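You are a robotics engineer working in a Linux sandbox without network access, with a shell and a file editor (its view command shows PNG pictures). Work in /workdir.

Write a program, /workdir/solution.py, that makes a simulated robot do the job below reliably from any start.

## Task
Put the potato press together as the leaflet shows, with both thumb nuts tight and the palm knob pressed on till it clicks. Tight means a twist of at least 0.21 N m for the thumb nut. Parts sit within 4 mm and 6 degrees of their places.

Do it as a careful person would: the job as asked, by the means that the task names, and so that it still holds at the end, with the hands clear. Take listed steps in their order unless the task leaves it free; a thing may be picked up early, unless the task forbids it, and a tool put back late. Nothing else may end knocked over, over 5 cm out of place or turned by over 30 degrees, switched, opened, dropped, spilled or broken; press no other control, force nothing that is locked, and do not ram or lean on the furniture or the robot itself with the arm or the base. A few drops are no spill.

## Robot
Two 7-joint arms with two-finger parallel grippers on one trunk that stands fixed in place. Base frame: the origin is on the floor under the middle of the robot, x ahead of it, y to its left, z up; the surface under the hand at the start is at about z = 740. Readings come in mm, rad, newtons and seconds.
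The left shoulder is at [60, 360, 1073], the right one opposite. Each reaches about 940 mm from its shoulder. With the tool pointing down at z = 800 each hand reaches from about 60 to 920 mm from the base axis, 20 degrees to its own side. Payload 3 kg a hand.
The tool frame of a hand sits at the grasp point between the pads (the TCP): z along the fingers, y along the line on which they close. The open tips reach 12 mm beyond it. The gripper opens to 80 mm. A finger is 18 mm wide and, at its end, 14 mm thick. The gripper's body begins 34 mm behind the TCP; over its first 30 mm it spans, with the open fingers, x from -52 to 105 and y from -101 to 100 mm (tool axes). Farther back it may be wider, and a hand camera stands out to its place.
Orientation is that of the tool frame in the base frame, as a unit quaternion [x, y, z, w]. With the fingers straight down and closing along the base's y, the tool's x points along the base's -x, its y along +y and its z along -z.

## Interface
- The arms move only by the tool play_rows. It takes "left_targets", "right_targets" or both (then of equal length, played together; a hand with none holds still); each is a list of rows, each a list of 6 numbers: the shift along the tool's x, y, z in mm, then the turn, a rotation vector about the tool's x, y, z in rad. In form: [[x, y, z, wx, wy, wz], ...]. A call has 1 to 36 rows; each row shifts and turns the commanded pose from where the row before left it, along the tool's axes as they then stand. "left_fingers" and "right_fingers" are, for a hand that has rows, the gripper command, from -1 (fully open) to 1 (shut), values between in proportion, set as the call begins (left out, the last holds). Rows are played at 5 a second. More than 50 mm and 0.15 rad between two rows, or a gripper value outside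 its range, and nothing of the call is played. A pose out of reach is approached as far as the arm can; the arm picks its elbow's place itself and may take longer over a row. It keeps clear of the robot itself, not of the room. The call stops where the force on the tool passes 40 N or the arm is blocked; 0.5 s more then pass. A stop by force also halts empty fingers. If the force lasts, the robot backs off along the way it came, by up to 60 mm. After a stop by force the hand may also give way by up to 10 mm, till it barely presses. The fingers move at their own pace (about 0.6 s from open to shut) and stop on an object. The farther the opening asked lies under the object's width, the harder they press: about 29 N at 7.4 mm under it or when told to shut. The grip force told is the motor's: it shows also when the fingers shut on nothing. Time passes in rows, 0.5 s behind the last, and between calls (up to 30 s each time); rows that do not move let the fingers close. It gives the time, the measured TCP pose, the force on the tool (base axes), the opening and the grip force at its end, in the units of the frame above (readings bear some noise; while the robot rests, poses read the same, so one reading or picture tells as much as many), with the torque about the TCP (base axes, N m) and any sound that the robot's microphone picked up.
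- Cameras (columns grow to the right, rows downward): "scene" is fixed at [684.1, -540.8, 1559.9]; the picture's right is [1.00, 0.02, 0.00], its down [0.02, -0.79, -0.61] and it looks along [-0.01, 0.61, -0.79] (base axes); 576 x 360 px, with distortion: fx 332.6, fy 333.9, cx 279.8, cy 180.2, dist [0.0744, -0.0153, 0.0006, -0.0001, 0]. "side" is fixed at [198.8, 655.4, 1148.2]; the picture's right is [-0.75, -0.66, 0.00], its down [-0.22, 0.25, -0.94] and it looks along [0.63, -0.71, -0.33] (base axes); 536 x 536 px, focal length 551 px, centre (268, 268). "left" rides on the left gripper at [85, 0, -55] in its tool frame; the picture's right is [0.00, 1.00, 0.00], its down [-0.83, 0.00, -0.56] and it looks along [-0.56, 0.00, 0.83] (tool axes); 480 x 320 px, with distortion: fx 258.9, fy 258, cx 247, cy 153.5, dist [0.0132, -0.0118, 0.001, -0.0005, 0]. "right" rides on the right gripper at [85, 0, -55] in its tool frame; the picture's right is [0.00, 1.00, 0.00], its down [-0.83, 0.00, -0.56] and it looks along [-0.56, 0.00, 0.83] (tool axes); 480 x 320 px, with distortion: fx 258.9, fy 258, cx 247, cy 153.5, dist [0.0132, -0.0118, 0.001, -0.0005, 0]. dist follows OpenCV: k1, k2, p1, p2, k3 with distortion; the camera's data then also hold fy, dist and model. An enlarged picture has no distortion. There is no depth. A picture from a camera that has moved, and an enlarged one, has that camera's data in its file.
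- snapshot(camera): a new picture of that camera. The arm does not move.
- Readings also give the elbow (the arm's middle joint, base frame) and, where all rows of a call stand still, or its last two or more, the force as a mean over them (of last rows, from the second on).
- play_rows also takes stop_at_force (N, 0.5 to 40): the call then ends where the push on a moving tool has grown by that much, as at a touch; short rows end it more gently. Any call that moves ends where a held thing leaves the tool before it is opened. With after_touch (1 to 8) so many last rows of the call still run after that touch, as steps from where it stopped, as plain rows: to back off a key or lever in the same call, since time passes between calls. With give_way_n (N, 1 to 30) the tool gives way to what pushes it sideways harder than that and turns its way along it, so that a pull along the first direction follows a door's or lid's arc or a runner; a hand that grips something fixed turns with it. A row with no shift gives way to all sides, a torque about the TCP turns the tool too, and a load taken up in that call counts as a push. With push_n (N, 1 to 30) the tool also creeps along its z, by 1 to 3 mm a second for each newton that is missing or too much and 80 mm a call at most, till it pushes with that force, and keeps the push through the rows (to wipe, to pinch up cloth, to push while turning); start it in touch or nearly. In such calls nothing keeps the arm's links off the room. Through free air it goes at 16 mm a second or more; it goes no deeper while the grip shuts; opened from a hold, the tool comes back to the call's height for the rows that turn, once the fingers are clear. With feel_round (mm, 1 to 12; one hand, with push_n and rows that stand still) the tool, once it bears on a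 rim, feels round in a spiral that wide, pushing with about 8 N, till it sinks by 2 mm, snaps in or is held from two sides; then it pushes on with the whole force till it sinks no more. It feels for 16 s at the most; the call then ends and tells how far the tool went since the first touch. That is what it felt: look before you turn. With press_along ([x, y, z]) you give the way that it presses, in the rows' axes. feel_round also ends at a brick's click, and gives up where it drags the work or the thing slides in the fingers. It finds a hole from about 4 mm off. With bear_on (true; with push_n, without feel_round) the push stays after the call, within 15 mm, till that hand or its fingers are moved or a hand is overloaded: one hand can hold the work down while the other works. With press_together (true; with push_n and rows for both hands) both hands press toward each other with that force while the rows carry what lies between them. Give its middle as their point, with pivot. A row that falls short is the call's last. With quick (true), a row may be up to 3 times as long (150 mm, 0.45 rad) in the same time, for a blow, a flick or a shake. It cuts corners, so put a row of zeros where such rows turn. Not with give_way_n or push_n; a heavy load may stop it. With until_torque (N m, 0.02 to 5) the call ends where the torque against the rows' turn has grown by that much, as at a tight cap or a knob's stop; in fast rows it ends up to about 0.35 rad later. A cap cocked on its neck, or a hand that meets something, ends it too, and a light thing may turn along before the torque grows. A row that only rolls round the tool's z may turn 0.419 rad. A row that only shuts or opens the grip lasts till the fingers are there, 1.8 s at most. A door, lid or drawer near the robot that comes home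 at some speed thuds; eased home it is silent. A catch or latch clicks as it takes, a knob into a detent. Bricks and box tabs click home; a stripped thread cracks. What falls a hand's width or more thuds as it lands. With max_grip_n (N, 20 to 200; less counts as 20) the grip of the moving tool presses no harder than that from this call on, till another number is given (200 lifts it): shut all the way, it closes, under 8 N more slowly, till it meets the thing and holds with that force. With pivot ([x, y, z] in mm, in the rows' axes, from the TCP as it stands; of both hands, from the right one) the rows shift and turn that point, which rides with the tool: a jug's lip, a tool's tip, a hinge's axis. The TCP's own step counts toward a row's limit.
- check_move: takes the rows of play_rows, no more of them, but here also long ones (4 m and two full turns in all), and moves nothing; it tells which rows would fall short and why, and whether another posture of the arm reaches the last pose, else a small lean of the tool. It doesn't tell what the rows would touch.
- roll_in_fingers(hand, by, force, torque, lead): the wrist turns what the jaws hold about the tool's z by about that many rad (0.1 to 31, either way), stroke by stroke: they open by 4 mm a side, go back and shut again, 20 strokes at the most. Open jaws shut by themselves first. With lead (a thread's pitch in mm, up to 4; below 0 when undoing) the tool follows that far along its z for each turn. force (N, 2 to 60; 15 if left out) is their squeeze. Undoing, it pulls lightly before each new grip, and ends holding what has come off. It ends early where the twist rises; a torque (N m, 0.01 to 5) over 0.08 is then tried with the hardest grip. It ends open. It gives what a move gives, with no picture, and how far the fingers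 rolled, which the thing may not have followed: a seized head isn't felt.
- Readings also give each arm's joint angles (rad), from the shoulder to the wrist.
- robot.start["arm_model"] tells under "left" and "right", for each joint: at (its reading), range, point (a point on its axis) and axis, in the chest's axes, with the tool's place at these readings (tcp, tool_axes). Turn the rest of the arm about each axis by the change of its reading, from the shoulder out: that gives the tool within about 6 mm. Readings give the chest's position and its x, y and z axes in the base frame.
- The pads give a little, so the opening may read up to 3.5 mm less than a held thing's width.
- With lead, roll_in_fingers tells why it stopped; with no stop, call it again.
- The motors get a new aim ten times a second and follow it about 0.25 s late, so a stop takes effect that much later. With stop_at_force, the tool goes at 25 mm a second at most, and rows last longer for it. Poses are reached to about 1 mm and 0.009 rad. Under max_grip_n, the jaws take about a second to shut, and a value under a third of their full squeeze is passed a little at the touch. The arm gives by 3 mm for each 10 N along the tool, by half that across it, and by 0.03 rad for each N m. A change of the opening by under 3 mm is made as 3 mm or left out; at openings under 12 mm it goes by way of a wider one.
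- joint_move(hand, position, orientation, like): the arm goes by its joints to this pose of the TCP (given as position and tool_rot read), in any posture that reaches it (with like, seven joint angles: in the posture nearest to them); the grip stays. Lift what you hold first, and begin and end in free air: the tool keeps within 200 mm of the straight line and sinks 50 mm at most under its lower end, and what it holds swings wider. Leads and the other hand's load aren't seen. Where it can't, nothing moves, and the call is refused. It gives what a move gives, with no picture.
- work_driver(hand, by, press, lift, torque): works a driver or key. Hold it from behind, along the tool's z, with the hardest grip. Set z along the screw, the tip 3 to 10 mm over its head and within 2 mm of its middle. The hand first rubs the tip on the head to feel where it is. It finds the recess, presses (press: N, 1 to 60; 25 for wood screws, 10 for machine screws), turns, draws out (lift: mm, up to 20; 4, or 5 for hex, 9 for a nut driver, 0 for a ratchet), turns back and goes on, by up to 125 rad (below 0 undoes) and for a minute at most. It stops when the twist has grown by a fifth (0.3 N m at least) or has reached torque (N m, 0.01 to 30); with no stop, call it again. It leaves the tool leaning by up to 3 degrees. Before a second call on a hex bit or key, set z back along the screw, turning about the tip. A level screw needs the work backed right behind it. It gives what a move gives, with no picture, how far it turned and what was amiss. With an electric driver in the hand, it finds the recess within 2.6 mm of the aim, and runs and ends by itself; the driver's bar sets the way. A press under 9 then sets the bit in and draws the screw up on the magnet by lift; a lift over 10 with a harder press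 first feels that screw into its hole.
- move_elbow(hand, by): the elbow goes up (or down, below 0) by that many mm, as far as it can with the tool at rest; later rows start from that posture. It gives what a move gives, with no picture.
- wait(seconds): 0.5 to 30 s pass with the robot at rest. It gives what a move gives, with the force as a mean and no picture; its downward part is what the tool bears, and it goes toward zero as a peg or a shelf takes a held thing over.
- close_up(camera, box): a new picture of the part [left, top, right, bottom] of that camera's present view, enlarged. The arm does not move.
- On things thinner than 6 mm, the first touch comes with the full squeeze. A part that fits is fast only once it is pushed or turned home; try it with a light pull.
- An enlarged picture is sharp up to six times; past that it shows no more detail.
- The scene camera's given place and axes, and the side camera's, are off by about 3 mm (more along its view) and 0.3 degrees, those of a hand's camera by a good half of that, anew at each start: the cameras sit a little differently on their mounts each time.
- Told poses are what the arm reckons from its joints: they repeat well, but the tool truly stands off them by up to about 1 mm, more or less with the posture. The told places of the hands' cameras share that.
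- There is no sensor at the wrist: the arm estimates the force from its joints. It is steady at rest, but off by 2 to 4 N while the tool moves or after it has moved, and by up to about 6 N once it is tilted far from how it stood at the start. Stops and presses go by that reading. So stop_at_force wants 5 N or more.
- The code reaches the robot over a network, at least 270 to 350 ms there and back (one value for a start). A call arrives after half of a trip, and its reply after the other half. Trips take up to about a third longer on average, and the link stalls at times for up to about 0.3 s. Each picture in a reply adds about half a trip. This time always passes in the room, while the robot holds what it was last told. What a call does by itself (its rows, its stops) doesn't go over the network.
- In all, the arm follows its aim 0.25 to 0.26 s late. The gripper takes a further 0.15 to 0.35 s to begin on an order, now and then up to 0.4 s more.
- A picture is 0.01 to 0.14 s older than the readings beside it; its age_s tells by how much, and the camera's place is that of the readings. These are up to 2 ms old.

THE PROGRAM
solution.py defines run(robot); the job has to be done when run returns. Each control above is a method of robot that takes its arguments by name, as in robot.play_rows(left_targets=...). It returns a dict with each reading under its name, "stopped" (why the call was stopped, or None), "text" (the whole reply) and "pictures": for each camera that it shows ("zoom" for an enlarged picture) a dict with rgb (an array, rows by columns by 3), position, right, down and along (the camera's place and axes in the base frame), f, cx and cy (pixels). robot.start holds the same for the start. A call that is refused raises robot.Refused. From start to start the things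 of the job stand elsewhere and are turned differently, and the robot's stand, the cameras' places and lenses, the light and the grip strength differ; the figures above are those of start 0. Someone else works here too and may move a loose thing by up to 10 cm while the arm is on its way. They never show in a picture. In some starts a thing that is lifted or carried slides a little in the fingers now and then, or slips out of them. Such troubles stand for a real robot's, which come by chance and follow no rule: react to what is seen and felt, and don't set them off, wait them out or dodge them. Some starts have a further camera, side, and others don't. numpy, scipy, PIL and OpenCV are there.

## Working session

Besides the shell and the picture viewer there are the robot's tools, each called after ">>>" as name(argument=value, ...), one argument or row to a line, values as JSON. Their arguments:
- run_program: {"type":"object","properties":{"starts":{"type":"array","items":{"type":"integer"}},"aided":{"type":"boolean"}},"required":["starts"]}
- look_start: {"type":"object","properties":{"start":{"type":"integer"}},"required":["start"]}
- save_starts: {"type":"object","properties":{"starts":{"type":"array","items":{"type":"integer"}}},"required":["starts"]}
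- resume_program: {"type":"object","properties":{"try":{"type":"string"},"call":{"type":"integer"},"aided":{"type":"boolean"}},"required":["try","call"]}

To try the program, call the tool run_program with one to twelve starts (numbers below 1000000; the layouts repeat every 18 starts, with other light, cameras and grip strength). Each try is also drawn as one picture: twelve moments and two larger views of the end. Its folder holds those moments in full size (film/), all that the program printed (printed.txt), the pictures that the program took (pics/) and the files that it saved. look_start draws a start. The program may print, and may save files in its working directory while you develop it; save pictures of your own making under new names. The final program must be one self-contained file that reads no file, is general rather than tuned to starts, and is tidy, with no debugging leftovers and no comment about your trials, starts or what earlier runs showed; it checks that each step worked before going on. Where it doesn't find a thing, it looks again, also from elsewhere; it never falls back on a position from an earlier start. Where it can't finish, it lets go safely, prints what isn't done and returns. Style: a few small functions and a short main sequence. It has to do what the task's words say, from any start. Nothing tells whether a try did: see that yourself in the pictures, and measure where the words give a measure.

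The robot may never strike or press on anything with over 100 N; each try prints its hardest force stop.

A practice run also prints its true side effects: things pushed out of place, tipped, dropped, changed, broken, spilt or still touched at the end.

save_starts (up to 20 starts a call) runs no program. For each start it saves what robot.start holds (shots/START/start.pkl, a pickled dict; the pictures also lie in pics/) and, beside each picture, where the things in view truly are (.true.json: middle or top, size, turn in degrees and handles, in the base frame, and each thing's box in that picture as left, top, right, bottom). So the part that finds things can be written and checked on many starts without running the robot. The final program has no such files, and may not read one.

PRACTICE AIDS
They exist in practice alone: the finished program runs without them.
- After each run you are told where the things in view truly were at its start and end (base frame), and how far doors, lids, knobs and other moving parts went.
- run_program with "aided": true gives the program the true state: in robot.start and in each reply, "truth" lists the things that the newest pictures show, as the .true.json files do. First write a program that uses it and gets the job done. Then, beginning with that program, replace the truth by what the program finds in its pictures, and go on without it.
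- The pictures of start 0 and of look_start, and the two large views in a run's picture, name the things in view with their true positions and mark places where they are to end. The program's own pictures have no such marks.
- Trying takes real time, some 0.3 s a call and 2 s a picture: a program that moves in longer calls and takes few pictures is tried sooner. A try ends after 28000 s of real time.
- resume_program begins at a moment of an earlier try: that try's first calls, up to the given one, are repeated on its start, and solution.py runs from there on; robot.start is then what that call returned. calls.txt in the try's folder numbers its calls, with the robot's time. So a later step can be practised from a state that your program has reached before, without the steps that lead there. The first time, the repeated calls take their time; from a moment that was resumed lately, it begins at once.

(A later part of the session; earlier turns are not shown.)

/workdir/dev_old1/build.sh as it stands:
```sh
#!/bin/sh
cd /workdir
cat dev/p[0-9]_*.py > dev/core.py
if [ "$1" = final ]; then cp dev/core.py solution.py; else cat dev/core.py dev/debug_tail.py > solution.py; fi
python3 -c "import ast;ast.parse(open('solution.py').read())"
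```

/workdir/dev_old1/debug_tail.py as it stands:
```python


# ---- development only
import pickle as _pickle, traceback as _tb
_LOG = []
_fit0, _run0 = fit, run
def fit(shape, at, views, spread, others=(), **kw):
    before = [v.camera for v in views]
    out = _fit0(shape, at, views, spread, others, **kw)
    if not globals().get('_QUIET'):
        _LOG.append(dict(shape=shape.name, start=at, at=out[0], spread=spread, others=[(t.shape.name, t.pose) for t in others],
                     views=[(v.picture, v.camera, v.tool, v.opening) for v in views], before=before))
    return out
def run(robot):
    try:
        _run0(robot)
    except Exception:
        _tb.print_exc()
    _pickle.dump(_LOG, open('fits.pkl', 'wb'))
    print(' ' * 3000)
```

```bash
cd /workdir; wc -l dev/p*.py dev/debug_tail.py solution.py; cat dev/build.sh; cat dev/p1_shapes.py
```

```text
  213 dev/p1_shapes.py
  221 dev/p2_vision.py
  149 dev/p3_arm.py
  353 dev/p4_job.py
   30 dev/plans.py
   16 dev/probe1.py
   22 dev/probe2.py
   61 dev/debug_tail.py
  997 solution.py
 2062 total
#!/bin/sh
# build.sh [final | resume RUNDIR STEPINDEX]
cd /workdir
cat dev/p[0-9]_*.py | grep -v '# dbg$' > dev/core.py
if [ "$1" = final ]; then cp dev/core.py solution.py; else cat dev/p[0-9]_*.py dev/debug_tail.py > solution.py; fi
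if [ "$1" = resume ]; then python3 - "$2" "$3" <<'PY'
import sys,pickle,base64
S=pickle.load(open(f'/workdir/runs/{sys.argv[1]}/states.pkl','rb'))
s=next(s for s in S if len(s['fitted'])==int(sys.argv[2]))
open('/workdir/solution.py','a').write(f"\n_STATE = {base64.b64encode(pickle.dumps(s))!r}\n")
print('resume at call',s['calls'])
PY
fi
python3 -c "import ast;ast.parse(open('solution.py').read())"
"""Puts the potato press together. Lengths are in mm; a pose is a 4 x 4 matrix."""
from dataclasses import dataclass
from itertools import product

import cv2
import numpy as np
from numpy.linalg import inv, norm
from scipy.ndimage import maximum_filter
from scipy.spatial import cKDTree
from scipy.spatial.transform import Rotation

TABLE = 740.0


# ---------------------------------------------------------------- geometry

def pose(xyz=(0, 0, 0), turn=(0, 0, 0)):
    matrix = np.eye(4)
    matrix[:3, :3] = Rotation.from_rotvec(turn).as_matrix()
    matrix[:3, 3] = xyz
    return matrix


def up(height):
    return pose((0, 0, height))


def spin(degrees):
    return pose(turn=(0, 0, np.radians(degrees)))


def lean(degrees):
    return pose(turn=(0, np.radians(degrees), 0))


def apply(matrix, points):
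    return np.asarray(points, float) @ matrix[..., :3, :3].swapaxes(-1, -2) + (
        matrix[:3, 3] if matrix.ndim == 2 else matrix[:, None, :3, 3])


def turn_of(matrix):
    return Rotation.from_matrix(matrix[:3, :3]).as_rotvec()


def heading(matrix):
    """Turn about the vertical in degrees, read from the y axis."""
    return np.degrees(np.arctan2(-matrix[0, 1], matrix[1, 1]))


def slope(matrix):
    """Degrees between the z axis and straight up."""
    return np.degrees(np.arccos(np.clip(matrix[2, 2], -1, 1)))


# ---------------------------------------------------------------- the parts

@dataclass(frozen=True)
class Solid:
    """An upright cylinder of radius rx or, given ry, a block with these half widths."""
    z0: float
    z1: float
    rx: float
    ry: float = 0
    x: float = 0
    y: float = 0


@dataclass(frozen=True)
class Shape:
    """A part with its foot at z = 0."""
    name: str
    solids: tuple
    rims: tuple = ()    # further circular edges, as (x, radius, z)
    face: float = 0     # the height of the level face by which it is found
    grip: float = 0     # how high above the foot the finger tips reach down to
    width: float = 0    # between the pads
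    squeeze: float = 80     # how far under that width the jaws are told to go
    grip_turns: tuple = (0,)

    @property
    def round(self):
        return not any(s.ry for s in self.solids)

    @property
    def spins(self):
        """The turns about its axis that leave the part looking the same."""
        return [spin(angle) for angle in range(0, 360, 10 if self.round else 180)]


POSTS = (-70, 70)
BASE = Shape("press base",
             (Solid(0, 15.3, 95, 55), *(Solid(15.3, 144.5, 6, x=x) for x in POSTS),
              *(Solid(146, 169, 4, x=x) for x in POSTS)),
             ((0, 31, 15.3), *((x, 3, 170) for x in POSTS)), face=15.3)
SLEEVE = Shape("spacer sleeve", (Solid(0, 42, 11),), ((0, 6.55, 40.5),), face=41.5, grip=30, width=22)
CUP = Shape("mash cup", (Solid(2.5, 37.2, 30),), ((0, 26.7, 37.2),), face=37.2, grip=22, width=60)
CRADLE = Shape("hopper cradle",
               (Solid(0, 12, 37), Solid(0, 12, 24.5, 12.4, -59.5), Solid(0, 12, 24.5, 12.4, 59.5)),
               ((0, 32, 12), *((x, 7.2, 12) for x in POSTS)), face=12, grip=1.5, width=74, grip_turns=(40, -40))
DISC = Shape("ricing disc", (Solid(0.4, 1.9, 29.6),), face=1.9, grip=-2.5, width=59)
TUBE = Shape("hopper tube", (Solid(0, 59.5, 29.9),), ((0, 27.9, 60),), face=60, grip=42, width=60)
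PLUNGER = Shape("press plunger", (Solid(0, 10, 26), Solid(10, 101.5, 6), Solid(103, 114.2, 4)),
                ((0, 3.2, 115),), face=10, grip=82, width=12)
BRIDGE = Shape("bridge bar", (Solid(0, 12, 86, 14),), ((0, 7, 12), *((x, 4.5, 12) for x in POSTS)),
               face=12, grip=1.5, width=28)
NUT = Shape("thumb nut", (Solid(4.3, 15.2, 14), Solid(0, 4.3, 8)), ((0, 4.3, 15.2),), face=15.2, grip=3, width=30)
RING = Shape("buffer ring", (Solid(0.5, 8.5, 13),), ((0, 6.75, 7.6),), face=8.3, grip=1.5, width=26, squeeze=2.5)
KNOB = Shape("palm knob", (Solid(1.7, 17.5, 21),), ((0, 19.45, 22.4),), face=22.4, grip=5, width=42)
REST = Shape("disc rest", (Solid(0, 20, 25),), face=20)
LEAFLET = Shape("leaflet", (Solid(-1, 0, 210, 148, y=148),))


def rests(shape):
    """The ways in which a thing may stand on the table."""
    if shape is LEAFLET:
        return [pose((0, 0, 5), (np.radians(60), 0, 0))]
    return [up(REST.face), up(0)] if shape is DISC else [up(0)]


def circle(x, y, radius, z):
    angle = np.linspace(0, 2 * np.pi, int(24 + 1.5 * radius), endpoint=False)
    cos, sin = np.cos(angle), np.sin(angle)
    return np.c_[x + radius * cos, y + radius * sin, z + 0 * cos, -sin, cos, 0 * cos]


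def line(a, b):
    a, b = np.array(a, float), np.array(b, float)
    count = int(np.clip(norm(b - a) / 3, 4, 40))
    share = (np.arange(count)[:, None] + 0.5) / count
    return np.c_[a + share * (b - a), np.tile((b - a) / norm(b - a), (count, 1))]


def edges(solid, eye):
    """Rows of (point, tangent) along the edges that the solid can show to this eye."""
    s = solid
    if s.ry:
        corners = [(s.x + i * s.rx, s.y + j * s.ry) for i, j in ((1, 1), (-1, 1), (-1, -1), (1, -1))]
        return [line((*corners[i - 1], z), (*corners[i], z)) for i in range(4) for z in (s.z0, s.z1)]
    toward = np.arctan2(eye[1] - s.y, eye[0] - s.x)
    aside = np.arccos(s.rx / max(s.rx, np.hypot(eye[0] - s.x, eye[1] - s.y)))
    flanks = [(s.x + s.rx * np.cos(a), s.y + s.rx * np.sin(a)) for a in (toward - aside, toward + aside)]
    return ([circle(s.x, s.y, s.rx, z) for z in (s.z0, s.z1)]
            + [line((*p, s.z0), (*p, s.z1)) for p in flanks if s.z1 - s.z0 > 4 and aside > 0.3])


def hidden(points, eye, solids, grow=-0.25):
    """Which of the points have one of the solids between them and the eye."""
    ray = eye - points + 1e-9
    result = np.zeros(len(points), bool)
    for s in solids:
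        start = points - (s.x, s.y, (s.z0 + s.z1) / 2)
        half = np.array([s.rx, s.ry or s.rx, (s.z1 - s.z0) / 2]) + grow
        a, b = (-half - start) / ray, (half - start) / ray
        enter, leave = np.minimum(a, b).max(1), np.maximum(a, b).min(1)
        if not s.ry:
            length = (ray[:, :2] ** 2).sum(1)
            nearest = -(start[:, :2] * ray[:, :2]).sum(1) / length
            chord = nearest ** 2 - ((start[:, :2] ** 2).sum(1) - half[0] ** 2) / length
            chord = np.sqrt(np.maximum(chord, 0))
            enter, leave = np.maximum(enter, nearest - chord), np.minimum(leave, nearest + chord)
        result |= np.maximum(enter, 0) < np.minimum(leave, 1)
    return result


def outline(shape, eye):
    """Points and tangents of the edges that an eye sees, all in the part's own frame."""
    rows = np.concatenate([e for s in shape.solids for e in edges(s, eye)])
    rows = [rows[~hidden(rows[:, :3], eye, shape.solids)]]
    for x, radius, z in shape.rims:
        rim = circle(x, 0, radius, z)
        others = [s for s in shape.solids if s.z1 > z + 2 or eye[2] < z]
        rows.append(rim[~hidden(rim[:, :3], eye, others)])
    rows = np.concatenate(rows)
    return rows[:, :3], rows[:, 3:]


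def skin(solids):
    """Points spread over the solids' surface."""
    points = []
    for s in solids:
        levels = np.linspace(s.z0, s.z1, int((s.z1 - s.z0) / 8) + 2)
        if s.ry:
            across = [np.linspace(c - r, c + r, int(r / 4) + 2) for c, r in ((s.x, s.rx), (s.y, s.ry))]
            points.append(np.array(list(product(*across, levels))))
        else:
            points += [circle(s.x, s.y, s.rx, z)[::2, :3] for z in levels]
    return np.concatenate(points)


def hand_solids(opening):
    """The gripper, its camera and the wrist, in the tool's frame; the fingers come first."""
    fingers = [Solid(z0, z1, half, thick / 2, y=side * (opening / 2 + gap + thick / 2))
               for side in (-1, 1)
               for z0, z1, half, gap, thick in ((-5, 12, 9, 0, 14), (-19, -5, 10, 6, 15), (-33, -19, 11, 13, 13))]
    return (*fingers, Solid(-60, -33, 23, 104), Solid(-152, -60, 32, 104), Solid(-300, -107, 46, 46),
            Solid(-80, -44, 12, 16, -40), Solid(-84, -46, 19, 18, 91), Solid(-100, -68, 30, 8, 57))


@dataclass(eq=False)
class Thing:
    shape: Shape
    pose: np.ndarray
    seat: np.ndarray = None     # its place on the base, once it is fitted

    @property
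    def points(self):
        return apply(self.pose, skin(self.shape.solids))

    def covers(self, other):
        """Whether, seen from above, it lies over some of the other's core."""
        core = apply(other.pose, 0.8 * skin(other.shape.solids)) * (1, 1, 0)
        back = inv(self.pose)
        return hidden(apply(back, core), apply(back, self.pose[:3, 3] + (0, 0, 1e6)), self.shape.solids).any()
```

```bash
cd /workdir; cat dev/p2_vision.py
```

```text
# ---------------------------------------------------------------- seeing

def camera_pose(picture):
    axes = np.c_[picture["right"], picture["down"], picture["along"]]
    return pose(picture["position"], Rotation.from_matrix(axes).as_rotvec())


def edge_field(image):
    """Each pixel's edge as a vector at twice its angle; its length nears 1 at a clear edge."""
    image = cv2.GaussianBlur(image, (0, 0), 0.9)
    gx, gy = (cv2.Sobel(image, -1, *axis, scale=1 / 8) for axis in ((1, 0), (0, 1)))
    xx, yy, xy = (gx * gx).sum(2), (gy * gy).sum(2), (gx * gy).sum(2)
    faint = (0.035 * (image.mean(2) + 30)) ** 2
    return np.dstack([xx - yy, 2 * xy]) / (xx + yy + faint)[..., None]


def sample(image, pixels, mode=cv2.INTER_LINEAR):
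    flat = pixels.reshape(len(pixels), -1, 2).astype(np.float32)
    return cv2.remap(image, flat, None, mode).reshape(*pixels.shape[:-1], -1)


class View:
    """A picture of a hand's camera, with the poses of the camera and the tool."""

    def __init__(self, picture, camera, tool, opening):
        self.picture, self.camera, self.tool, self.opening = picture, camera, tool, opening
        self.rgb = picture["rgb"].astype(np.float32)
        self.smooth = cv2.GaussianBlur(self.rgb, (0, 0), 0.8)
        self.field = edge_field(self.rgb)

    def pixels(self, points, camera=None):
        p = self.picture
        local = apply(inv(self.camera if camera is None else camera), points)
        depth = np.maximum(local[..., 2], 1)
        x, y = local[..., 0] / depth, local[..., 1] / depth
        k1, k2, p1, p2, _ = p.get("dist", [0] * 5)
        r2 = np.minimum(x * x + y * y, 3)
        gain = 1 + k1 * r2 + k2 * r2 * r2
        x, y = x * gain + 2 * p1 * x * y + p2 * (r2 + 2 * x * x), y * gain + 2 * p2 * x * y + p1 * (r2 + 2 * y * y)
        return np.stack([p["cx"] + p["f"] * x, p["cy"] + p.get("fy", p["f"]) * y], -1) - 0.5

    def covers(self, others):
        return [(self.tool, hand_solids(self.opening)[:6])] + [(t.pose, t.shape.solids) for t in others]

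    def shows(self, points, others=()):
        """Which points lie in the picture and behind neither the fingers nor the other things."""
        pixels = self.pixels(points)
        seen = ((pixels > 3) & (pixels < np.array(self.rgb.shape[1::-1]) - 4)).all(1)
        for frame, solids in self.covers(others):
            back = inv(frame)
            seen &= ~hidden(apply(back, points), apply(back, self.camera[:3, 3]), solids,
                            0.7 if frame is self.tool else -0.4)
        return seen

    def open_pixels(self, others):
        """A mask that is 0 on the picture's border, the fingers and the other things, and 1 elsewhere."""
        mask = np.zeros(self.rgb.shape[:2], np.float32)
        mask[2:-2, 2:-2] = 1
        for frame, solids in self.covers(others):
            for solid in solids:
                points = apply(frame, skin((solid,)))
                pixels = self.pixels(points[apply(inv(self.camera), points)[:, 2] > 20])
                if len(pixels):
                    cv2.fillConvexPoly(mask, cv2.convexHull(pixels.round().astype(np.int32)), 0)
        return cv2.erode(mask, np.ones((3, 3)))

    def trace(self, shape, at, others=()):
        """The visible edge points of a part (own frame), their pixels and the edges' normals."""
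        points, tangents = outline(shape, apply(inv(at), self.camera[:3, 3]))
        seen = self.shows(apply(at, points), others)
        points, tangents = points[seen], tangents[seen]
        pixels = self.pixels(apply(at, points))
        along = self.pixels(apply(at, points + 0.1 * tangents)) - pixels
        return points, pixels, along[:, ::-1] * (-1, 1) / (norm(along, axis=1, keepdims=True) + 1e-9)

    def nearest_edges(self, pixels, normals, reach):
        """The best edge within reach along each normal, and a weight for its clearness."""
        steps = np.arange(-reach - 1, reach + 1.01, 0.5)
        strip = pixels[:, None] + steps[:, None] * normals[:, None]
        aside = 1.5 * normals[:, None, ::-1] * (1, -1)
        profile = sum(sample(self.smooth, strip + k * aside, cv2.INTER_CUBIC) for k in (-1, 0, 1)) / 3
        rise = norm(profile[:, 2:] - profile[:, :-2], axis=2)
        before, here, after, steps = rise[:, :-2], rise[:, 1:-1], rise[:, 2:], steps[2:-2]
        merit = (here >= before) * (here > after) * np.sqrt(here) * np.exp(-0.7 * (steps / reach) ** 2)
        best = np.arange(len(pixels)), merit.argmax(1)
        bend = np.minimum(before[best] - 2 * here[best] + after[best], -1e-6)
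        offset = steps[best[1]] + np.clip(0.25 * (before[best] - after[best]) / bend, -0.5, 0.5)
        return pixels + offset[:, None] * normals, (merit[best] > 0) * here[best] ** 2 / (here[best] ** 2 + 25)


def support(shape, at, views, others=(), shifts=np.eye(4)[None]):
    """How well the pictures' edges agree with the part at each pose at @ shift, from 0 to 1."""
    total, count = np.zeros(len(shifts)), 0
    for view in views:
        points, _, normals = view.trace(shape, at, others)
        if len(points):
            doubled = np.c_[normals[:, 0] ** 2 - normals[:, 1] ** 2, 2 * normals.prod(1)]
            total += (sample(view.field, view.pixels(apply(at @ shifts, points))) * doubled).sum((1, 2))
            count += len(points)
    return total / max(count, 30)


def search(shape, at, views, ranges, others):
    """The best pose in a grid round the given one; ranges are x, y, z (mm), tip and turn (rad)."""
    step = 3 * min(norm(view.camera[:3, 3] - at[:3, 3]) / view.picture["f"] for view in views)
    size = np.abs(skin(shape.solids) - (0, 0, shape.grip)).max()
    x, y, z, tips, turns = (np.linspace(-half, half, 2 * min(round(half / stride), 20) + 1) * (half > stride / 2)
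                            for half, stride in zip(ranges, (step, step, step, 2 * step / size, step / size)))
    shifts = np.tile(np.eye(4), (len(x) * len(y) * len(z), 1, 1))
    shifts[:, :3, 3] = list(product(x, y, z))
    best = (-1, at)
    for tip, turn in product(tips, turns[:1] * 0 if shape.round else turns):
        turned = at @ up(shape.grip) @ pose(turn=(0, tip, turn)) @ up(-shape.grip)
        scores = support(shape, turned, views, others, shifts)
        if scores.max() > best[0]:
            best = scores.max(), turned @ shifts[scores.argmax()]
    return best[1]


def fit(shape, at, views, spread, others=(), lens=False, reaches=(4, 3, 2, 2, 1.5)):
    """Draws the part's outline onto the pictures' edges.

    spread tells how far each shift (mm) and turn (rad) of the part may be off. With lens, the
    camera's place on its mount is fitted too. Returns the pose and that correction.
    """
    spread = np.array([*spread, *([3, 3, 3, 0.003, 0.003, 0.003] if lens else [])], float)
    pivot = up(shape.grip)

    def poses(values):
        step = np.r_[values * spread, np.zeros(6)]
        return at @ pivot @ pose(step[:3], step[3:6]) @ inv(pivot), pose(step[6:9], step[9:12])

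    def misses(values):
        part, mount = poses(values)
        return np.concatenate([((view.pixels(apply(part, points), camera @ mount) - found) * normals).sum(1)
                               for view, camera, points, normals, found, _ in matches])

    values, cameras = np.zeros(len(spread)), [view.camera for view in views]
    for reach in reaches:
        matches = []
        for view, camera in zip(views, cameras):
            points, pixels, normals = view.trace(shape, poses(values)[0], others)
            if len(points):
                matches.append((view, camera, points, normals, *view.nearest_edges(pixels, normals, reach)))
        if not matches:
            break
        miss, clearness = misses(values), np.concatenate([m[-1] for m in matches])
        slopes = np.array([misses(values + 1e-3 * axis) - miss for axis in np.eye(len(values))]).T * 1e3
        step = np.zeros(len(values))
        for _ in range(6):
            weights = 0.5 * clearness / (1 + ((miss + slopes @ step) / (0.3 * reach)) ** 2)
            step = -np.linalg.solve(slopes.T * weights @ slopes + np.eye(len(values)),
                                    slopes.T * weights @ miss + values)
        values = values + step
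        for view, camera in zip(views, cameras):
            view.camera = camera @ poses(values)[1]
    return poses(values)


def locate(shape, at, views, ranges, spread, others=()):
    """A part's pose near the given one, and how well the pictures support it."""
    at = fit(shape, search(shape, at, views, ranges, others), views, spread, others)[0]
    return at, support(shape, at, views, others)[0]


CELL = 1.5
GRID = np.dstack(np.meshgrid(np.arange(470, 1020, CELL), np.arange(-420, 560, CELL)))
ON_TABLE = (5, 5, 0.01, 1e-4, 1e-4, 0.1)


def plan_field(views, masks, height):
    """The mean edge field of the pictures, laid onto a level plane over the table."""
    grid = np.dstack([GRID, np.full(GRID.shape[:2], TABLE + height)])
    total, count = 0, 0.5
    for view, mask in zip(views, masks):
        pixels = view.pixels(grid)
        seen = sample(mask, pixels)
        total, count = total + edge_field(sample(view.rgb, pixels)) * seen, count + seen
    return total / count


def guesses(shape, rest, views, masks, number=5):
    """The poses on the table at which the pictures best show the edges of a thing's level face."""
    height = apply(rest, (0, 0, shape.face))[2]
    points, tangents = outline(shape, apply(inv(rest), (0, 0, 1e4)))
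    level = np.abs(apply(rest, points)[:, 2] - height) < 2
    field, half = plan_field(views, masks, height), int(norm(points[level, :2], axis=1).max() / CELL) + 2
    turns = (0,) if shape.round else range(-130, -50) if shape is LEAFLET else range(0, 180, 2)
    scores = []
    for turn in turns:
        placed = spin(turn) @ rest
        cells = np.round(apply(placed, points[level])[:, 1::-1] / CELL).astype(int) + half
        tx, ty, _ = placed[:3, :3] @ tangents[level].T
        kernel = np.zeros((2 * half + 1, 2 * half + 1, 2), np.float32)
        np.add.at(kernel, tuple(cells.T), np.c_[ty * ty - tx * tx, -2 * tx * ty])
        scores.append(sum(cv2.filter2D(field[..., k], -1, kernel[..., k], borderType=cv2.BORDER_CONSTANT)
                          for k in (0, 1)))
    best, which = np.max(scores, 0), np.argmax(scores, 0)
    peaks = sorted(map(tuple, np.argwhere(best == maximum_filter(best, max(15, half)))), key=lambda c: -best[c])
    return [pose((*GRID[cell], TABLE)) @ spin(turns[which[cell]]) @ rest for cell in peaks[:number]]


def find(wanted, views, known, least):
    """As many of the wanted shapes as the pictures show on the table, beside the known things."""
    finds, masks = [], [view.open_pixels(known) for view in views]
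    for shape in dict.fromkeys(wanted):
        ranges, spread = (7, 7, 0, 0, 0.02), ON_TABLE
        if shape is LEAFLET:
            ranges, spread = (30, 3, 0, 0, 0), (10, 3, 3, 0.01, 0.01, 0.01)
        finds += [(shape, *locate(shape, at, views, ranges, spread, known))
                  for rest in rests(shape) for at in guesses(shape, rest, views, masks)]
    found = []
    for shape, at, score in sorted(finds, key=lambda entry: -entry[2]):
        thing = Thing(shape, at)
        missing = wanted.count(shape) > sum(t.shape is shape for t in found)
        if missing and score > least and not any(thing.covers(t) or t.covers(thing) for t in known + found):
            found.append(thing)
            thing.score = score  # dbg
    return found
```

```bash
cd /workdir; cat dev/p3_arm.py dev/debug_tail.py
```

```text
# ---------------------------------------------------------------- moving

DOWN = lean(180)    # fingers straight down, the camera on the robot's side
SAFE = TABLE + 225  # the empty hand travels this high


class Setback(Exception):
    """A step did not work out."""


class Arm:
    def __init__(self, robot, side):
        self.robot, self.side, self.sign = robot, side, 1 if side == "left" else -1
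        self.shoulder = np.array(robot.start["arm_model"][side]["point"][0]) + robot.start["chest position"]
        self.reply = robot.start
        self.aim = self.tool
        self.wide = robot.start["pictures"][side]
        self.mount = inv(self.tool) @ camera_pose(self.wide)
        self.lens, self.calibrated = np.eye(4), False
        self.home = pose((430, 420 * self.sign, 1060)) @ DOWN

    def read(self, name):
        return self.reply[f"{self.side}_{name}"]

    @property
    def tool(self):
        return pose(self.read("position"), Rotation.from_quat(self.read("tool_rot")).as_rotvec())

    @property
    def opening(self):
        return self.read("gripper_width")

    def twist(self, tool):
        """The tool's heading in degrees, unwrapped so that the last joint stays in its range."""
        out = tool[:3, 3] - self.shoulder
        bearing = np.degrees(np.arctan2(out[1], out[0]))
        return bearing + self.sign * ((self.sign * (heading(tool) - bearing) + 225) % 360 - 225)

    def strain(self, tool):
        """A small number for an easy posture, infinity for one out of reach."""
        flange = tool[:3, 3] - 207 * tool[:3, 2] - self.shoulder
        along = flange @ tool[:3, 2]
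        stretch = np.hypot(along, norm(flange - along * tool[:3, 2]) - 88)
        roll = self.sign * (self.twist(tool) - np.degrees(np.arctan2(flange[1], flange[0])))
        if stretch > 712 or not -195 < roll < 105:
            return np.inf
        return abs(roll + 20) / 60 + max(0, stretch - 670) / 12

    def rows_to(self, start, goal, stride):
        """Rows along a straight line that begin and end gently."""
        swing = self.twist(goal) - self.twist(start)
        rest = turn_of(inv(spin(swing) @ start) @ goal)
        shift = goal[:3, 3] - start[:3, 3]
        count = int(np.ceil(1.5 * max(norm(shift) / stride, (abs(np.radians(swing)) + norm(rest)) / 0.145, 0.1)))
        rows, last = [], start
        for share in np.arange(1, count + 1) / count:
            share = share * share * (3 - 2 * share)
            now = spin(swing * share) @ start @ pose(turn=rest * share)
            now[:3, 3] = start[:3, 3] + shift * share
            step, last = inv(last) @ now, now
            rows.append([*step[:3, 3].tolist(), *turn_of(step).tolist()])
        return rows

    def play(self, rows, opening=None, **options):
        if opening is not None:
            options[f"{self.side}_fingers"] = float(np.clip(1 - opening / 40, -1, 1))
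        self.reply = self.robot.play_rows(**{f"{self.side}_targets": rows}, **options)
        return self.reply["stopped"]

    def move(self, *goals, stride=48, rest=1, **options):
        """Goes through the poses; tells whether it got there without a stop."""
        rows = [row for a, b in zip((self.aim, *goals), goals) for row in self.rows_to(a, b, stride)]
        rows += [[0.0] * 6] * rest
        for first in range(0, len(rows), 36):
            if self.play(rows[first:first + 36], **options):
                self.aim = self.tool
                return False
        miss = inv(goals[-1]) @ self.tool
        if norm(miss[:3, 3]) > 4 or norm(turn_of(miss)) > 0.04:
            print('   SHORT', goals[-1][:3, 3].round(1), miss[:3, 3].round(1), turn_of(miss).round(3))  # dbg
            self.aim = self.tool
            return False
        self.aim = goals[-1] @ pose(0.4 * miss[:3, 3], 0.3 * turn_of(miss))
        return True

    def go(self, *goals, **options):
        if not self.move(*goals, **options):
            raise Setback(f"the {self.side} arm was stopped: {self.reply['stopped']}")

    def hover(self, goal):
        """Goes to a pose and takes out what it misses sideways."""
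        for _ in range(4):
            self.go(goal, rest=2)
            if norm(self.tool[:2, 3] - goal[:2, 3]) < 0.35:
                break

    def travel(self, goal, height, **options):
        """Goes up to the height, across, and down to the goal."""
        height = max(height, goal[2, 3])
        way = [up(max(0, height - self.aim[2, 3])) @ self.aim, up(height - goal[2, 3]) @ goal, goal]
        self.go(*way, **options)

    def overlook(self, target, turn=0, height=235):
        """A pose within reach from which the camera looks down on the target."""
        out = target[:2] - self.shoulder[:2]
        facing = pose((*target[:2], TABLE), (0, 0, np.arctan2(out[1], out[0])))
        poses = [facing @ pose((-back, 0, height)) @ spin(turn) @ DOWN for back in range(60, 300, 10)]
        return next((tool for tool in poses if self.strain(tool) < np.inf), poses[-1])

    def look_from(self, tool, points=None):
        self.travel(tool, SAFE, rest=3, opening=80)
        return self.look(points)

    def press(self, force, **options):
        """Pushes straight down with this force."""
        self.play([[0.0] * 6] * 15, push_n=force, press_along=(-self.tool[2, :3]).tolist(), **options)
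        self.aim = self.tool

    def fingers(self, opening, **options):
        self.play([[0.0] * 6] * 4, opening, **options)

    def look(self, points=None):
        """A new picture; given points, it is enlarged to show just them."""
        if points is None:
            picture = self.robot.snapshot(camera=self.side)["pictures"][self.side]
        else:
            size = np.array(self.wide["rgb"].shape[1::-1])
            pixels = np.clip(View(self.wide, self.tool @ self.mount @ self.lens, None, 0).pixels(points), 0, size)
            half = size / 2 * np.clip(((np.ptp(pixels, axis=0) + 24) / size).max(), 1 / 5, 0.97)
            middle = np.clip((pixels.min(0) + pixels.max(0)) / 2, half, size - half)
            box = np.r_[middle - half, middle + half].round().astype(int).tolist()
            picture = self.robot.close_up(camera=self.side, box=box)["pictures"]["zoom"]
        camera = camera_pose(picture)
        return View(picture, camera @ self.lens, camera @ inv(self.mount), self.opening)


def clearance(tool, opening, points):
    """The least distance between the hand and the points, or between its body and the table."""
    local = apply(inv(tool), points)
    local = local[np.abs(local).max(1) < 170]
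    least = 30.0
    for index, s in enumerate(hand_solids(opening)):
        middle, half = np.array([s.x, s.y, (s.z0 + s.z1) / 2]), np.array([s.rx, s.ry, (s.z1 - s.z0) / 2])
        least = norm(np.maximum(np.abs(local - middle) - half, 0), axis=1).min(initial=least)
        if index >= 6:
            least = min(least, apply(tool, middle)[2] - np.abs(tool[2, :3]) @ half - TABLE)
    return least


# ---- development only
import pickle as _pickle, traceback as _tb, base64 as _b64
_LOG, _KEPT, _STATES, _NOW = [], [], [], {'time': 0, 'truth': None, 'calls': 0}
_fit0, _run0 = fit, run
_SH = {s.name: s for s in list(globals().values()) if isinstance(s, Shape)}
def _pack(views): return [(v.picture, v.camera, v.tool, v.opening) for v in views]
def fit(shape, at, views, spread, others=(), **kw):
    out = _fit0(shape, at, views, spread, others, **kw)
    if len(views) < 4:
        _LOG.append(dict(shape=shape.name, start=at, at=out[0], spread=spread, others=[(t.shape.name, t.pose) for t in others], views=_pack(views), time=_NOW['time']))
    return out
def _keep(tag, views): _KEPT.append((tag, _NOW['time'], _pack(views), _NOW['truth']))
def _extra(reply):
    return {k: (v[:70] if isinstance(v, str) else v) for k, v in reply.items() if v and k not in ('text', 'truth', 'pictures') and not k.startswith(('chest', 'left_', 'right_', 'left j', 'right j', 'stopped in'))}
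def _true(job, thing):
    ts = [t for t in _NOW['truth'] or () if t['name'] == thing.shape.name]
    if not ts: return f"#{len(_LOG) - 1}"
    mid = thing.points.mean(0)
    t = min(ts, key=lambda t: norm(mid - t['centre']))
    return f"#{len(_LOG) - 1} true {(np.array(t['centre'][:2]) - thing.pose[:2, 3]).round().tolist()} z {t['foot_top_z'][0] - thing.pose[2, 3]:.0f} tilt {t['tilt']}"
def _trouble(job):
    print('   !! at', _NOW, ) if 0 else print('   !! at', _NOW['time'], 'call', _NOW['calls'], [(a.side, a.tool[:3, 3].round().tolist(), a.opening, _extra(a.reply)) for a in job.arms])
    job.robot.wait(seconds=1)
    job.robot.snapshot(camera='scene')
    print('   !! truth', [(t['name'].split()[-1], t['centre'], t['tilt']) for t in _NOW['truth'] or () if 'rack' not in t['name']])
def _mark(job, step):
    print(step.shape.name, step.x, 'time', _NOW['time'], 'call', _NOW['calls'])
    if job.base:
        _STATES.append(dict(calls=_NOW['calls'], base=job.base.pose, fitted=[(t.shape.name, t.pose, t.seat) for t in job.fitted], loose=[(t.shape.name, t.pose) for t in job.loose],
                            arms=[(a.lens, a.aim, a.mount, {**a.wide, 'rgb': a.wide['rgb'].shape}) for a in job.arms]))
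def _resume(job):
    if globals().get('_STATE'):
        s = _pickle.loads(_b64.b64decode(_STATE))
        _NOW['calls'] = s['calls']
        job.base = Thing(BASE, s['base'])
        job.fitted = [Thing(_SH[n], p, q) for n, p, q in s['fitted']]
        job.loose = [Thing(_SH[n], p) for n, p in s['loose']]
        for a, (lens, aim, mount, wide) in zip(job.arms, s['arms']):
            a.lens, a.aim, a.mount, a.wide, a.calibrated = lens, aim, mount, {**wide, 'rgb': np.zeros(wide['rgb'], np.uint8)}, True
class _Spy:
    def __init__(self, robot): self._r = robot
    def __getattr__(self, name):
        f = getattr(self._r, name)
        if name in ('start', 'Refused'): return f
        def call(**kw):
            r = f(**kw)
            _NOW['calls'] += 1
            _NOW['time'] = r.get('time', _NOW['time'])
            if r.get('pictures') and 'truth' in r: _NOW['truth'] = r['truth']
            if r.get('heard'): print('   HEARD', r['heard'], 'time', _NOW['time'], 'call', _NOW['calls'])
            return r
        return call
def run(robot):
    try:
        _run0(_Spy(robot))
    except Exception:
        _tb.print_exc()
    _pickle.dump(_LOG, open('fits.pkl', 'wb')); _pickle.dump(_KEPT, open('kept.pkl', 'wb')); _pickle.dump(_STATES, open('states.pkl', 'wb'))
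    print(' ' * 3000)
```

```bash
cd /workdir; cat dev/p4_job.py
```

```text
# ---------------------------------------------------------------- planning

TILTS = (0, 10, -10, 20, -20, 30, -30, 42, -42)


@dataclass(frozen=True)
class Step:
    """Where a part goes on the base: x along it, then heights of the part's foot."""
    shape: Shape
    x: float
    seat: float
    entry: float        # where it begins to go on
    let_go: float
    push: float = 8     # N
    tilts: tuple = TILTS[:7]


STEPS = (*(Step(SLEEVE, x, 16, 170, 103, tilts=TILTS) for x in POSTS),
         Step(CUP, 0, 10, 16, 10),
         Step(CRADLE, 0, 58, 170, 58),
         Step(DISC, 0, 61, 74, 73),
         Step(TUBE, 0, 63, 70, 63),
         Step(PLUNGER, 0, 63, 123, 63, push=35),
         Step(BRIDGE, 0, 146, 178, 146),
         *(Step(NUT, x, 158, 170, 166, tilts=(0,)) for x in POSTS),
         Step(RING, 0, 158, 178, 167),
         Step(KNOB, 0, 166, 178, 172, tilts=TILTS[:5]))


@dataclass
class Plan:
    """How a hand takes a part from one pose to another; hold is the tool's pose in the part's frame."""
    cost: float
    arm: Arm = None
    hold: np.ndarray = None
    start: np.ndarray = None
    goal: np.ndarray = None


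def holds(shape, tilts):
    """Ways to hold a part, each with a cost for its tilt."""
    for tilt, turn in product(tilts, shape.grip_turns):
        height = shape.grip + 8.5 + (0 if shape is DISC else min(abs(tilt) / 7, 3))
        yield up(height) @ spin(turn) @ lean(180 + tilt) @ up(-3.5), abs(tilt) / 8


def gap(shape):
    return min(80, shape.width + 14)


def viewpoint(tool):
    """From where the hand looks at what it is about to take."""
    return up(90 + 90 * tool[2, 2]) @ tool @ up(-90)


def carry_height(hold):
    return TABLE + 200 + hold[2, 3]


def best_spin(arm, shape, at, hold, points, taking):
    """The easiest way to take a part from this pose or bring it there: its cost and the part's pose."""
    points = points[norm(points[:, :2] - at[:2, 3], axis=1) < 260]
    best = (np.inf, None)
    for turn in shape.spins:
        tool = at @ turn @ hold
        stops = [tool, viewpoint(tool)] if taking else [up(4) @ tool]
        strain = max(arm.strain(p) for p in (*stops, up(carry_height(hold) - tool[2, 3]) @ tool))
        if strain < best[0]:
            room = min(clearance(p, gap(shape), points) for p in stops)
            if room > 2.5 and strain + 40 / room < best[0]:
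                best = strain + 40 / room, at @ turn
    return best


def make_plan(arms, shape, start, goal, tilts, points):
    plans = [Plan(np.inf)]
    for arm, (hold, cost) in product(arms, holds(shape, tilts)):
        there, first = best_spin(arm, shape, start, hold, points, True)
        if there < np.inf:
            here, last = best_spin(arm, shape, goal, hold, points, False)
            plans.append(Plan(cost + there + here, arm, hold, first, last))
    return min(plans, key=lambda plan: plan.cost)


def free_spots(shape, points):
    """Places on the table between the arms, the roomiest first."""
    tree, spots = cKDTree(points[:, :2]), []
    for x, y in product(range(540, 701, 20), range(-200, 241, 20)):
        spot = pose((x, y, TABLE)) @ spin(90)
        room = tree.query(apply(spot, skin(shape.solids))[:, :2])[0].min()
        if room > 12:
            spots.append((min(room, 60) - abs(y) / 8, spot))
    return [spot for _, spot in sorted(spots, key=lambda s: -s[0])]


# ---------------------------------------------------------------- the job

class Job:
    def __init__(self, robot):
        self.robot = robot
        self.arms = [Arm(robot, "right"), Arm(robot, "left")]
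        self.base = None
        self.fitted = []
        self.loose = []     # all that lies on the table beside the base

    def others(self, thing=None):
        return [t for t in (self.base, *self.fitted, *self.loose) if t is not thing]

    def obstacles(self, thing):
        """Points on the other things, and in the room beneath them."""
        points = np.concatenate([t.points for t in self.others(thing) if not (thing.shape, t.shape) == (DISC, REST)])
        above = points[points[:, 2] > TABLE + 45] - (0, 0, TABLE)
        return np.concatenate([points, *(above * (1, 1, share) + (0, 0, TABLE) for share in (0.25, 0.5, 0.75))])

    def take_turn(self, arm):
        """Sends the other arm out of the way."""
        for other in self.arms:
            if other is not arm and norm(other.aim[:3, 3] - other.home[:3, 3]) > 20:
                other.travel(other.home, SAFE)

    def set_base(self, at):
        self.base.pose = at
        for thing in self.fitted:
            thing.pose = at @ thing.seat

    def find_base(self, views):
        if self.base and support(BASE, self.base.pose, views, self.fitted)[0] > 0.35:
            return
        found = find([BASE], views, [], 0.35)
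        if not found:
            raise Setback("the base is not to be seen")
        self.base = self.base or found[0]
        self.set_base(min((found[0].pose @ turn for turn in BASE.spins), key=lambda at: norm(at - self.base.pose)))

    def calibrate(self, arm, views):
        """Finds how the hand's camera sits on its mount, from pictures of the base."""
        views += [arm.look_from(arm.overlook(self.base.pose[:3, 3], turn)) for turn in (-80, 0, 80)]
        at = locate(BASE, self.base.pose, views[-3:], (5, 5, 0, 0, 0.02), ON_TABLE)[0]
        at, lens = fit(BASE, at, views, ON_TABLE, lens=True, reaches=(8, 6, 4, 3, 2, 2, 1.5))
        print('lens', arm.side, lens[:3, 3].round(2), (turn_of(lens) * 1e3).round(1), at[:3, 3].round(2), heading(at).round(2), support(BASE, at, views).round(2))  # dbg
        arm.lens, arm.calibrated = arm.lens @ lens, True
        self.set_base(at)

    def survey(self, turn):
        """Looks the table over with both hands and notes where the things are."""
        views = []
        for arm in self.arms:
            self.take_turn(arm)
            own = [arm.look_from(pose((x, y * arm.sign, TABLE + 270)) @ spin(turn) @ DOWN)
                   for x, y in ((540, 360), (720, 360), (720, 120), (540, 120))]
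            if not arm.calibrated:
                self.find_base(own)
                self.calibrate(arm, own)
            views += own
        self.find_base(views)
        self.loose = []
        for late, least in (((DISC, RING, PLUNGER), 0.6), ((), 0.4)):
            wanted = [LEAFLET] + [step.shape for step in STEPS]
            for thing in self.fitted + self.loose:
                wanted.remove(thing.shape)
            self.loose += find([shape for shape in wanted if shape not in late], views, self.others(), least)
        print('survey', ' '.join(f"{t.shape.name.split()[-1]} {t.pose[:2, 3].round()} {t.score:.2f}" for t in self.loose))  # dbg
        _keep('survey', views)  # dbg
        self.loose += [Thing(REST, up(-REST.face) @ t.pose) for t in self.loose
                       if t.shape is DISC and t.pose[2, 3] > TABLE + 10]

    def plan(self, thing, start, step):
        goal = self.base.pose @ pose((step.x, 0, step.let_go))
        return make_plan(self.arms, thing.shape, start, goal, step.tilts, self.obstacles(thing))

    def bring_nearer(self, thing, step):
        """Moves a part to where a hand can take it on to its place."""
        points = self.obstacles(thing)
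        for spot in free_spots(thing.shape, points)[:25]:
            if self.plan(thing, spot, step).arm:
                plan = make_plan(self.arms, thing.shape, thing.pose, spot, TILTS, points)
                if plan.arm:
                    print('   relay', spot[:3, 3])  # dbg
                    self.pick(thing, plan)
                    return self.put_down(thing, plan)
        raise Setback(f"no hand can take the {thing.shape.name}")

    def pick(self, thing, plan):
        arm, shape, others = plan.arm, thing.shape, self.others(thing)
        print('   pick', arm.side, (plan.start @ plan.hold)[:3, 3].round(1), heading(plan.start @ plan.hold).round(), 'tilt', np.degrees(np.arcsin(plan.hold[2, 0])).round(), 'cost', round(plan.cost, 1))  # dbg
        self.take_turn(arm)
        view = arm.look_from(viewpoint(plan.start @ plan.hold), np.r_[thing.points - 6, thing.points + 6])
        at, score = locate(shape, plan.start, [view], (9, 9, 0, 0, 0.05), ON_TABLE, others)
        print('   seen', (at[:3, 3] - thing.pose[:3, 3]).round(2), score.round(2))  # dbg
        if score < 0.3:
            raise Setback(f"the {shape.name} is not where it was")
        thing.pose = at
        arm.go(up(90) @ at @ plan.hold, up(22) @ at @ plan.hold, opening=gap(shape))
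        arm.move(at @ plan.hold, stop_at_force=8)
        if arm.tool[2, 3] > (at @ plan.hold)[2, 3] + 4:
            raise Setback(f"the fingers met something over the {shape.name}")
        arm.fingers(max(0, shape.width - shape.squeeze))
        grip = inv(arm.tool) @ at
        print('   grip', arm.opening, arm.read('finger_force'), grip[:3, 3].round(1))  # dbg
        grip[1, 3] = 0
        before = plan.hold = inv(grip)
        self.look_at_load(thing, plan)
        if norm(plan.hold[:3, 3] - before[:3, 3]) > 5:
            raise Setback(f"the {shape.name} is badly gripped")

    def look_at_load(self, thing, plan):
        """Checks that the part is in the hand, and measures how it sits there."""
        arm, shape = plan.arm, thing.shape
        if abs(arm.opening - shape.width + 1.5) > 3.5:
            raise Setback(f"the {shape.name} is not in the hand")
        thing.pose = arm.tool @ inv(plan.hold)
        view = arm.look(np.r_[thing.points - 3, thing.points + 3])
        expected = view.tool @ inv(plan.hold)
        across = np.abs(plan.hold[:3, 1])
        spread = (*(2 - across), 0.02, 0.02, 1e-4 if shape.round else 0.03)
        thing.pose, score = locate(shape, expected, [view], (*(5 - 3.5 * across), 0.08, 0), spread)
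        moved = inv(expected) @ thing.pose  # dbg
        print('   held', moved[:3, 3].round(2), np.degrees(turn_of(moved)).round(1), score.round(2), arm.opening, _true(self, thing))  # dbg
        if score < 0.25:
            raise Setback(f"the {shape.name} has shifted in the hand")
        plan.hold = inv(thing.pose) @ view.tool

    def put_down(self, thing, plan):
        arm = plan.arm
        arm.travel(up(25) @ plan.goal @ plan.hold, carry_height(plan.hold), rest=2)
        self.look_at_load(thing, plan)
        arm.move(up(-2) @ plan.goal @ plan.hold, stop_at_force=6)
        arm.fingers(gap(thing.shape))
        thing.pose = plan.goal

    def look_at_base(self, arm, step):
        """Measures the base anew with the camera that measured the load."""
        spots = [(step.x + i, j, z) for i in (-9, 9) for j in (-9, 9) for z in (135, 180)]
        if step.x == 0 and step.entry < 178:
            spots = [(i, j, z) for i in (-75, 75) for j in (-30, 30) for z in (15, 170)]
        views = [arm.look(), arm.look(apply(self.base.pose, spots))]
        at, score = locate(BASE, self.base.pose, views, (2, 2, 0, 0, 0), (1.5, 1.5, 0.5, 0.002, 0.002, 0.01),
                           self.others(self.base))
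        print('   base', at[:3, 3].round(2), heading(at).round(2), slope(at).round(2), score.round(2))  # dbg
        if score < 0.25:
            raise Setback("the base is not where it was")
        self.set_base(at)

    def insert(self, thing, plan, step):
        """Lines the held part up over its place and lowers it."""
        arm, place = plan.arm, inv(self.base.pose) @ plan.goal

        def tool_at(height):
            return self.base.pose @ up(height - step.let_go) @ place @ plan.hold

        aside = pose((0, 0 if thing.shape.round else 35, 0))
        for attempt in range(3):
            height = max(step.entry + 25, 190 - plan.hold[2, 3])
            arm.travel(tool_at(height) @ aside, carry_height(plan.hold), rest=2)
            self.look_at_load(thing, plan)
            self.look_at_base(arm, step)
            arm.go(tool_at(height))
            arm.hover(tool_at(step.entry + 4))
            arm.move(tool_at(step.let_go - 1.5), stop_at_force=step.push)
            print('   down', apply(inv(self.base.pose), (arm.tool @ inv(plan.hold))[:3, 3]).round(1), arm.read('wrist_force'), _extra(arm.reply))  # dbg
            if step.push > 10:
                arm.press(30)
                print('   press', apply(inv(self.base.pose), (arm.tool @ inv(plan.hold))[:3, 3]).round(1), arm.read('wrist_force'), _extra(arm.reply))  # dbg
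            elif attempt and arm.tool[2, 3] > tool_at(step.let_go + 3)[2, 3]:
                arm.press(20, feel_round=4)
                print('   feel', apply(inv(self.base.pose), (arm.tool @ inv(plan.hold))[:3, 3]).round(1), arm.read('wrist_force'), _extra(arm.reply))  # dbg
            if arm.tool[2, 3] < tool_at(step.let_go + 3)[2, 3]:
                return
        raise Setback(f"the {thing.shape.name} does not go on")

    def tighten(self, arm):
        for _ in range(6):
            arm.reply = self.robot.roll_in_fingers(hand=arm.side, by=25, force=15, torque=0.35, lead=1.25)
            print('   roll', arm.read('position'), arm.read('ft_torque'), arm.opening, _extra(arm.reply))  # dbg
            arm.aim = arm.tool
            if arm.reply["stopped"]:
                return
        raise Setback("the thumb nut does not get tight")

    def click_on(self, arm):
        arm.press(30)
        print('   click', arm.read('position'), arm.read('wrist_force'), _extra(arm.reply))  # dbg

    def seated(self, arm, thing, step):
        """Whether the pictures show the part in its place."""
        others = self.others(thing)
        thing.pose = self.base.pose @ pose((step.x, 0, step.seat))
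        views = []
        for turn in (0, 50, -50):
            views.append(arm.look_from(arm.overlook(thing.pose[:3, 3], turn), np.r_[thing.points - 8, thing.points + 8]))
            at, score = locate(thing.shape, thing.pose, views, (1.5, 1.5, 8, 0, 0), (1, 1, 3, 0.03, 0.03, 0.01), others)
            off = inv(thing.pose) @ at
            print('   check', off[:3, 3].round(1), slope(off).round(1), score.round(2), _true(self, thing))  # dbg
            if score > 0.3 and norm(off[:3, 3]) < 3 and slope(off) < 4:
                return True
        return False

    def fit_part(self, step):
        things = [t for t in self.loose if t.shape is step.shape]
        if not things:
            raise Setback(f"the {step.shape.name} is not to be seen")
        plan, thing = min(((self.plan(t, t.pose, step), t) for t in things), key=lambda option: option[0].cost)
        if not plan.arm:
            self.bring_nearer(thing, step)
            plan = self.plan(thing, thing.pose, step)
        arm = plan.arm
        self.pick(thing, plan)
        self.insert(thing, plan, step)
        if step.shape is NUT:
            self.tighten(arm)
        if step.shape is KNOB:
            self.click_on(arm)
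        arm.fingers(min(80, step.shape.width + 10))
        print('   let go', _extra(arm.reply))  # dbg
        arm.go(up(max(30, SAFE - arm.aim[2, 3])) @ arm.aim)
        if not self.seated(arm, thing, step):
            raise Setback(f"the {step.shape.name} is not in its place")
        thing.seat = pose((step.x, 0, step.seat))
        self.loose.remove(thing)
        self.fitted.append(thing)

    def let_go(self):
        for arm in self.arms:
            arm.fingers(80)
            arm.move(up(max(1, SAFE - arm.aim[2, 3])) @ arm.aim)

    def do(self, step):
        for turn in (0, 35, -35):
            try:
                if turn or not self.base:
                    self.let_go()
                    self.survey(turn)
                return self.fit_part(step)
            except Setback as trouble:
                print(trouble)
                _trouble(self)  # dbg
        raise Setback(step.shape.name)


def run(robot):
    job = Job(robot)
    _resume(job)  # dbg
    try:
        for step in STEPS[len(job.fitted):]:
            _mark(job, step)  # dbg
            job.do(step)
        print("The potato press is put together.")
    except (Setback, robot.Refused):
        print("Not fitted:", ", ".join(step.shape.name for step in STEPS[len(job.fitted):]))
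    job.let_go()
    job.take_turn(None)
```

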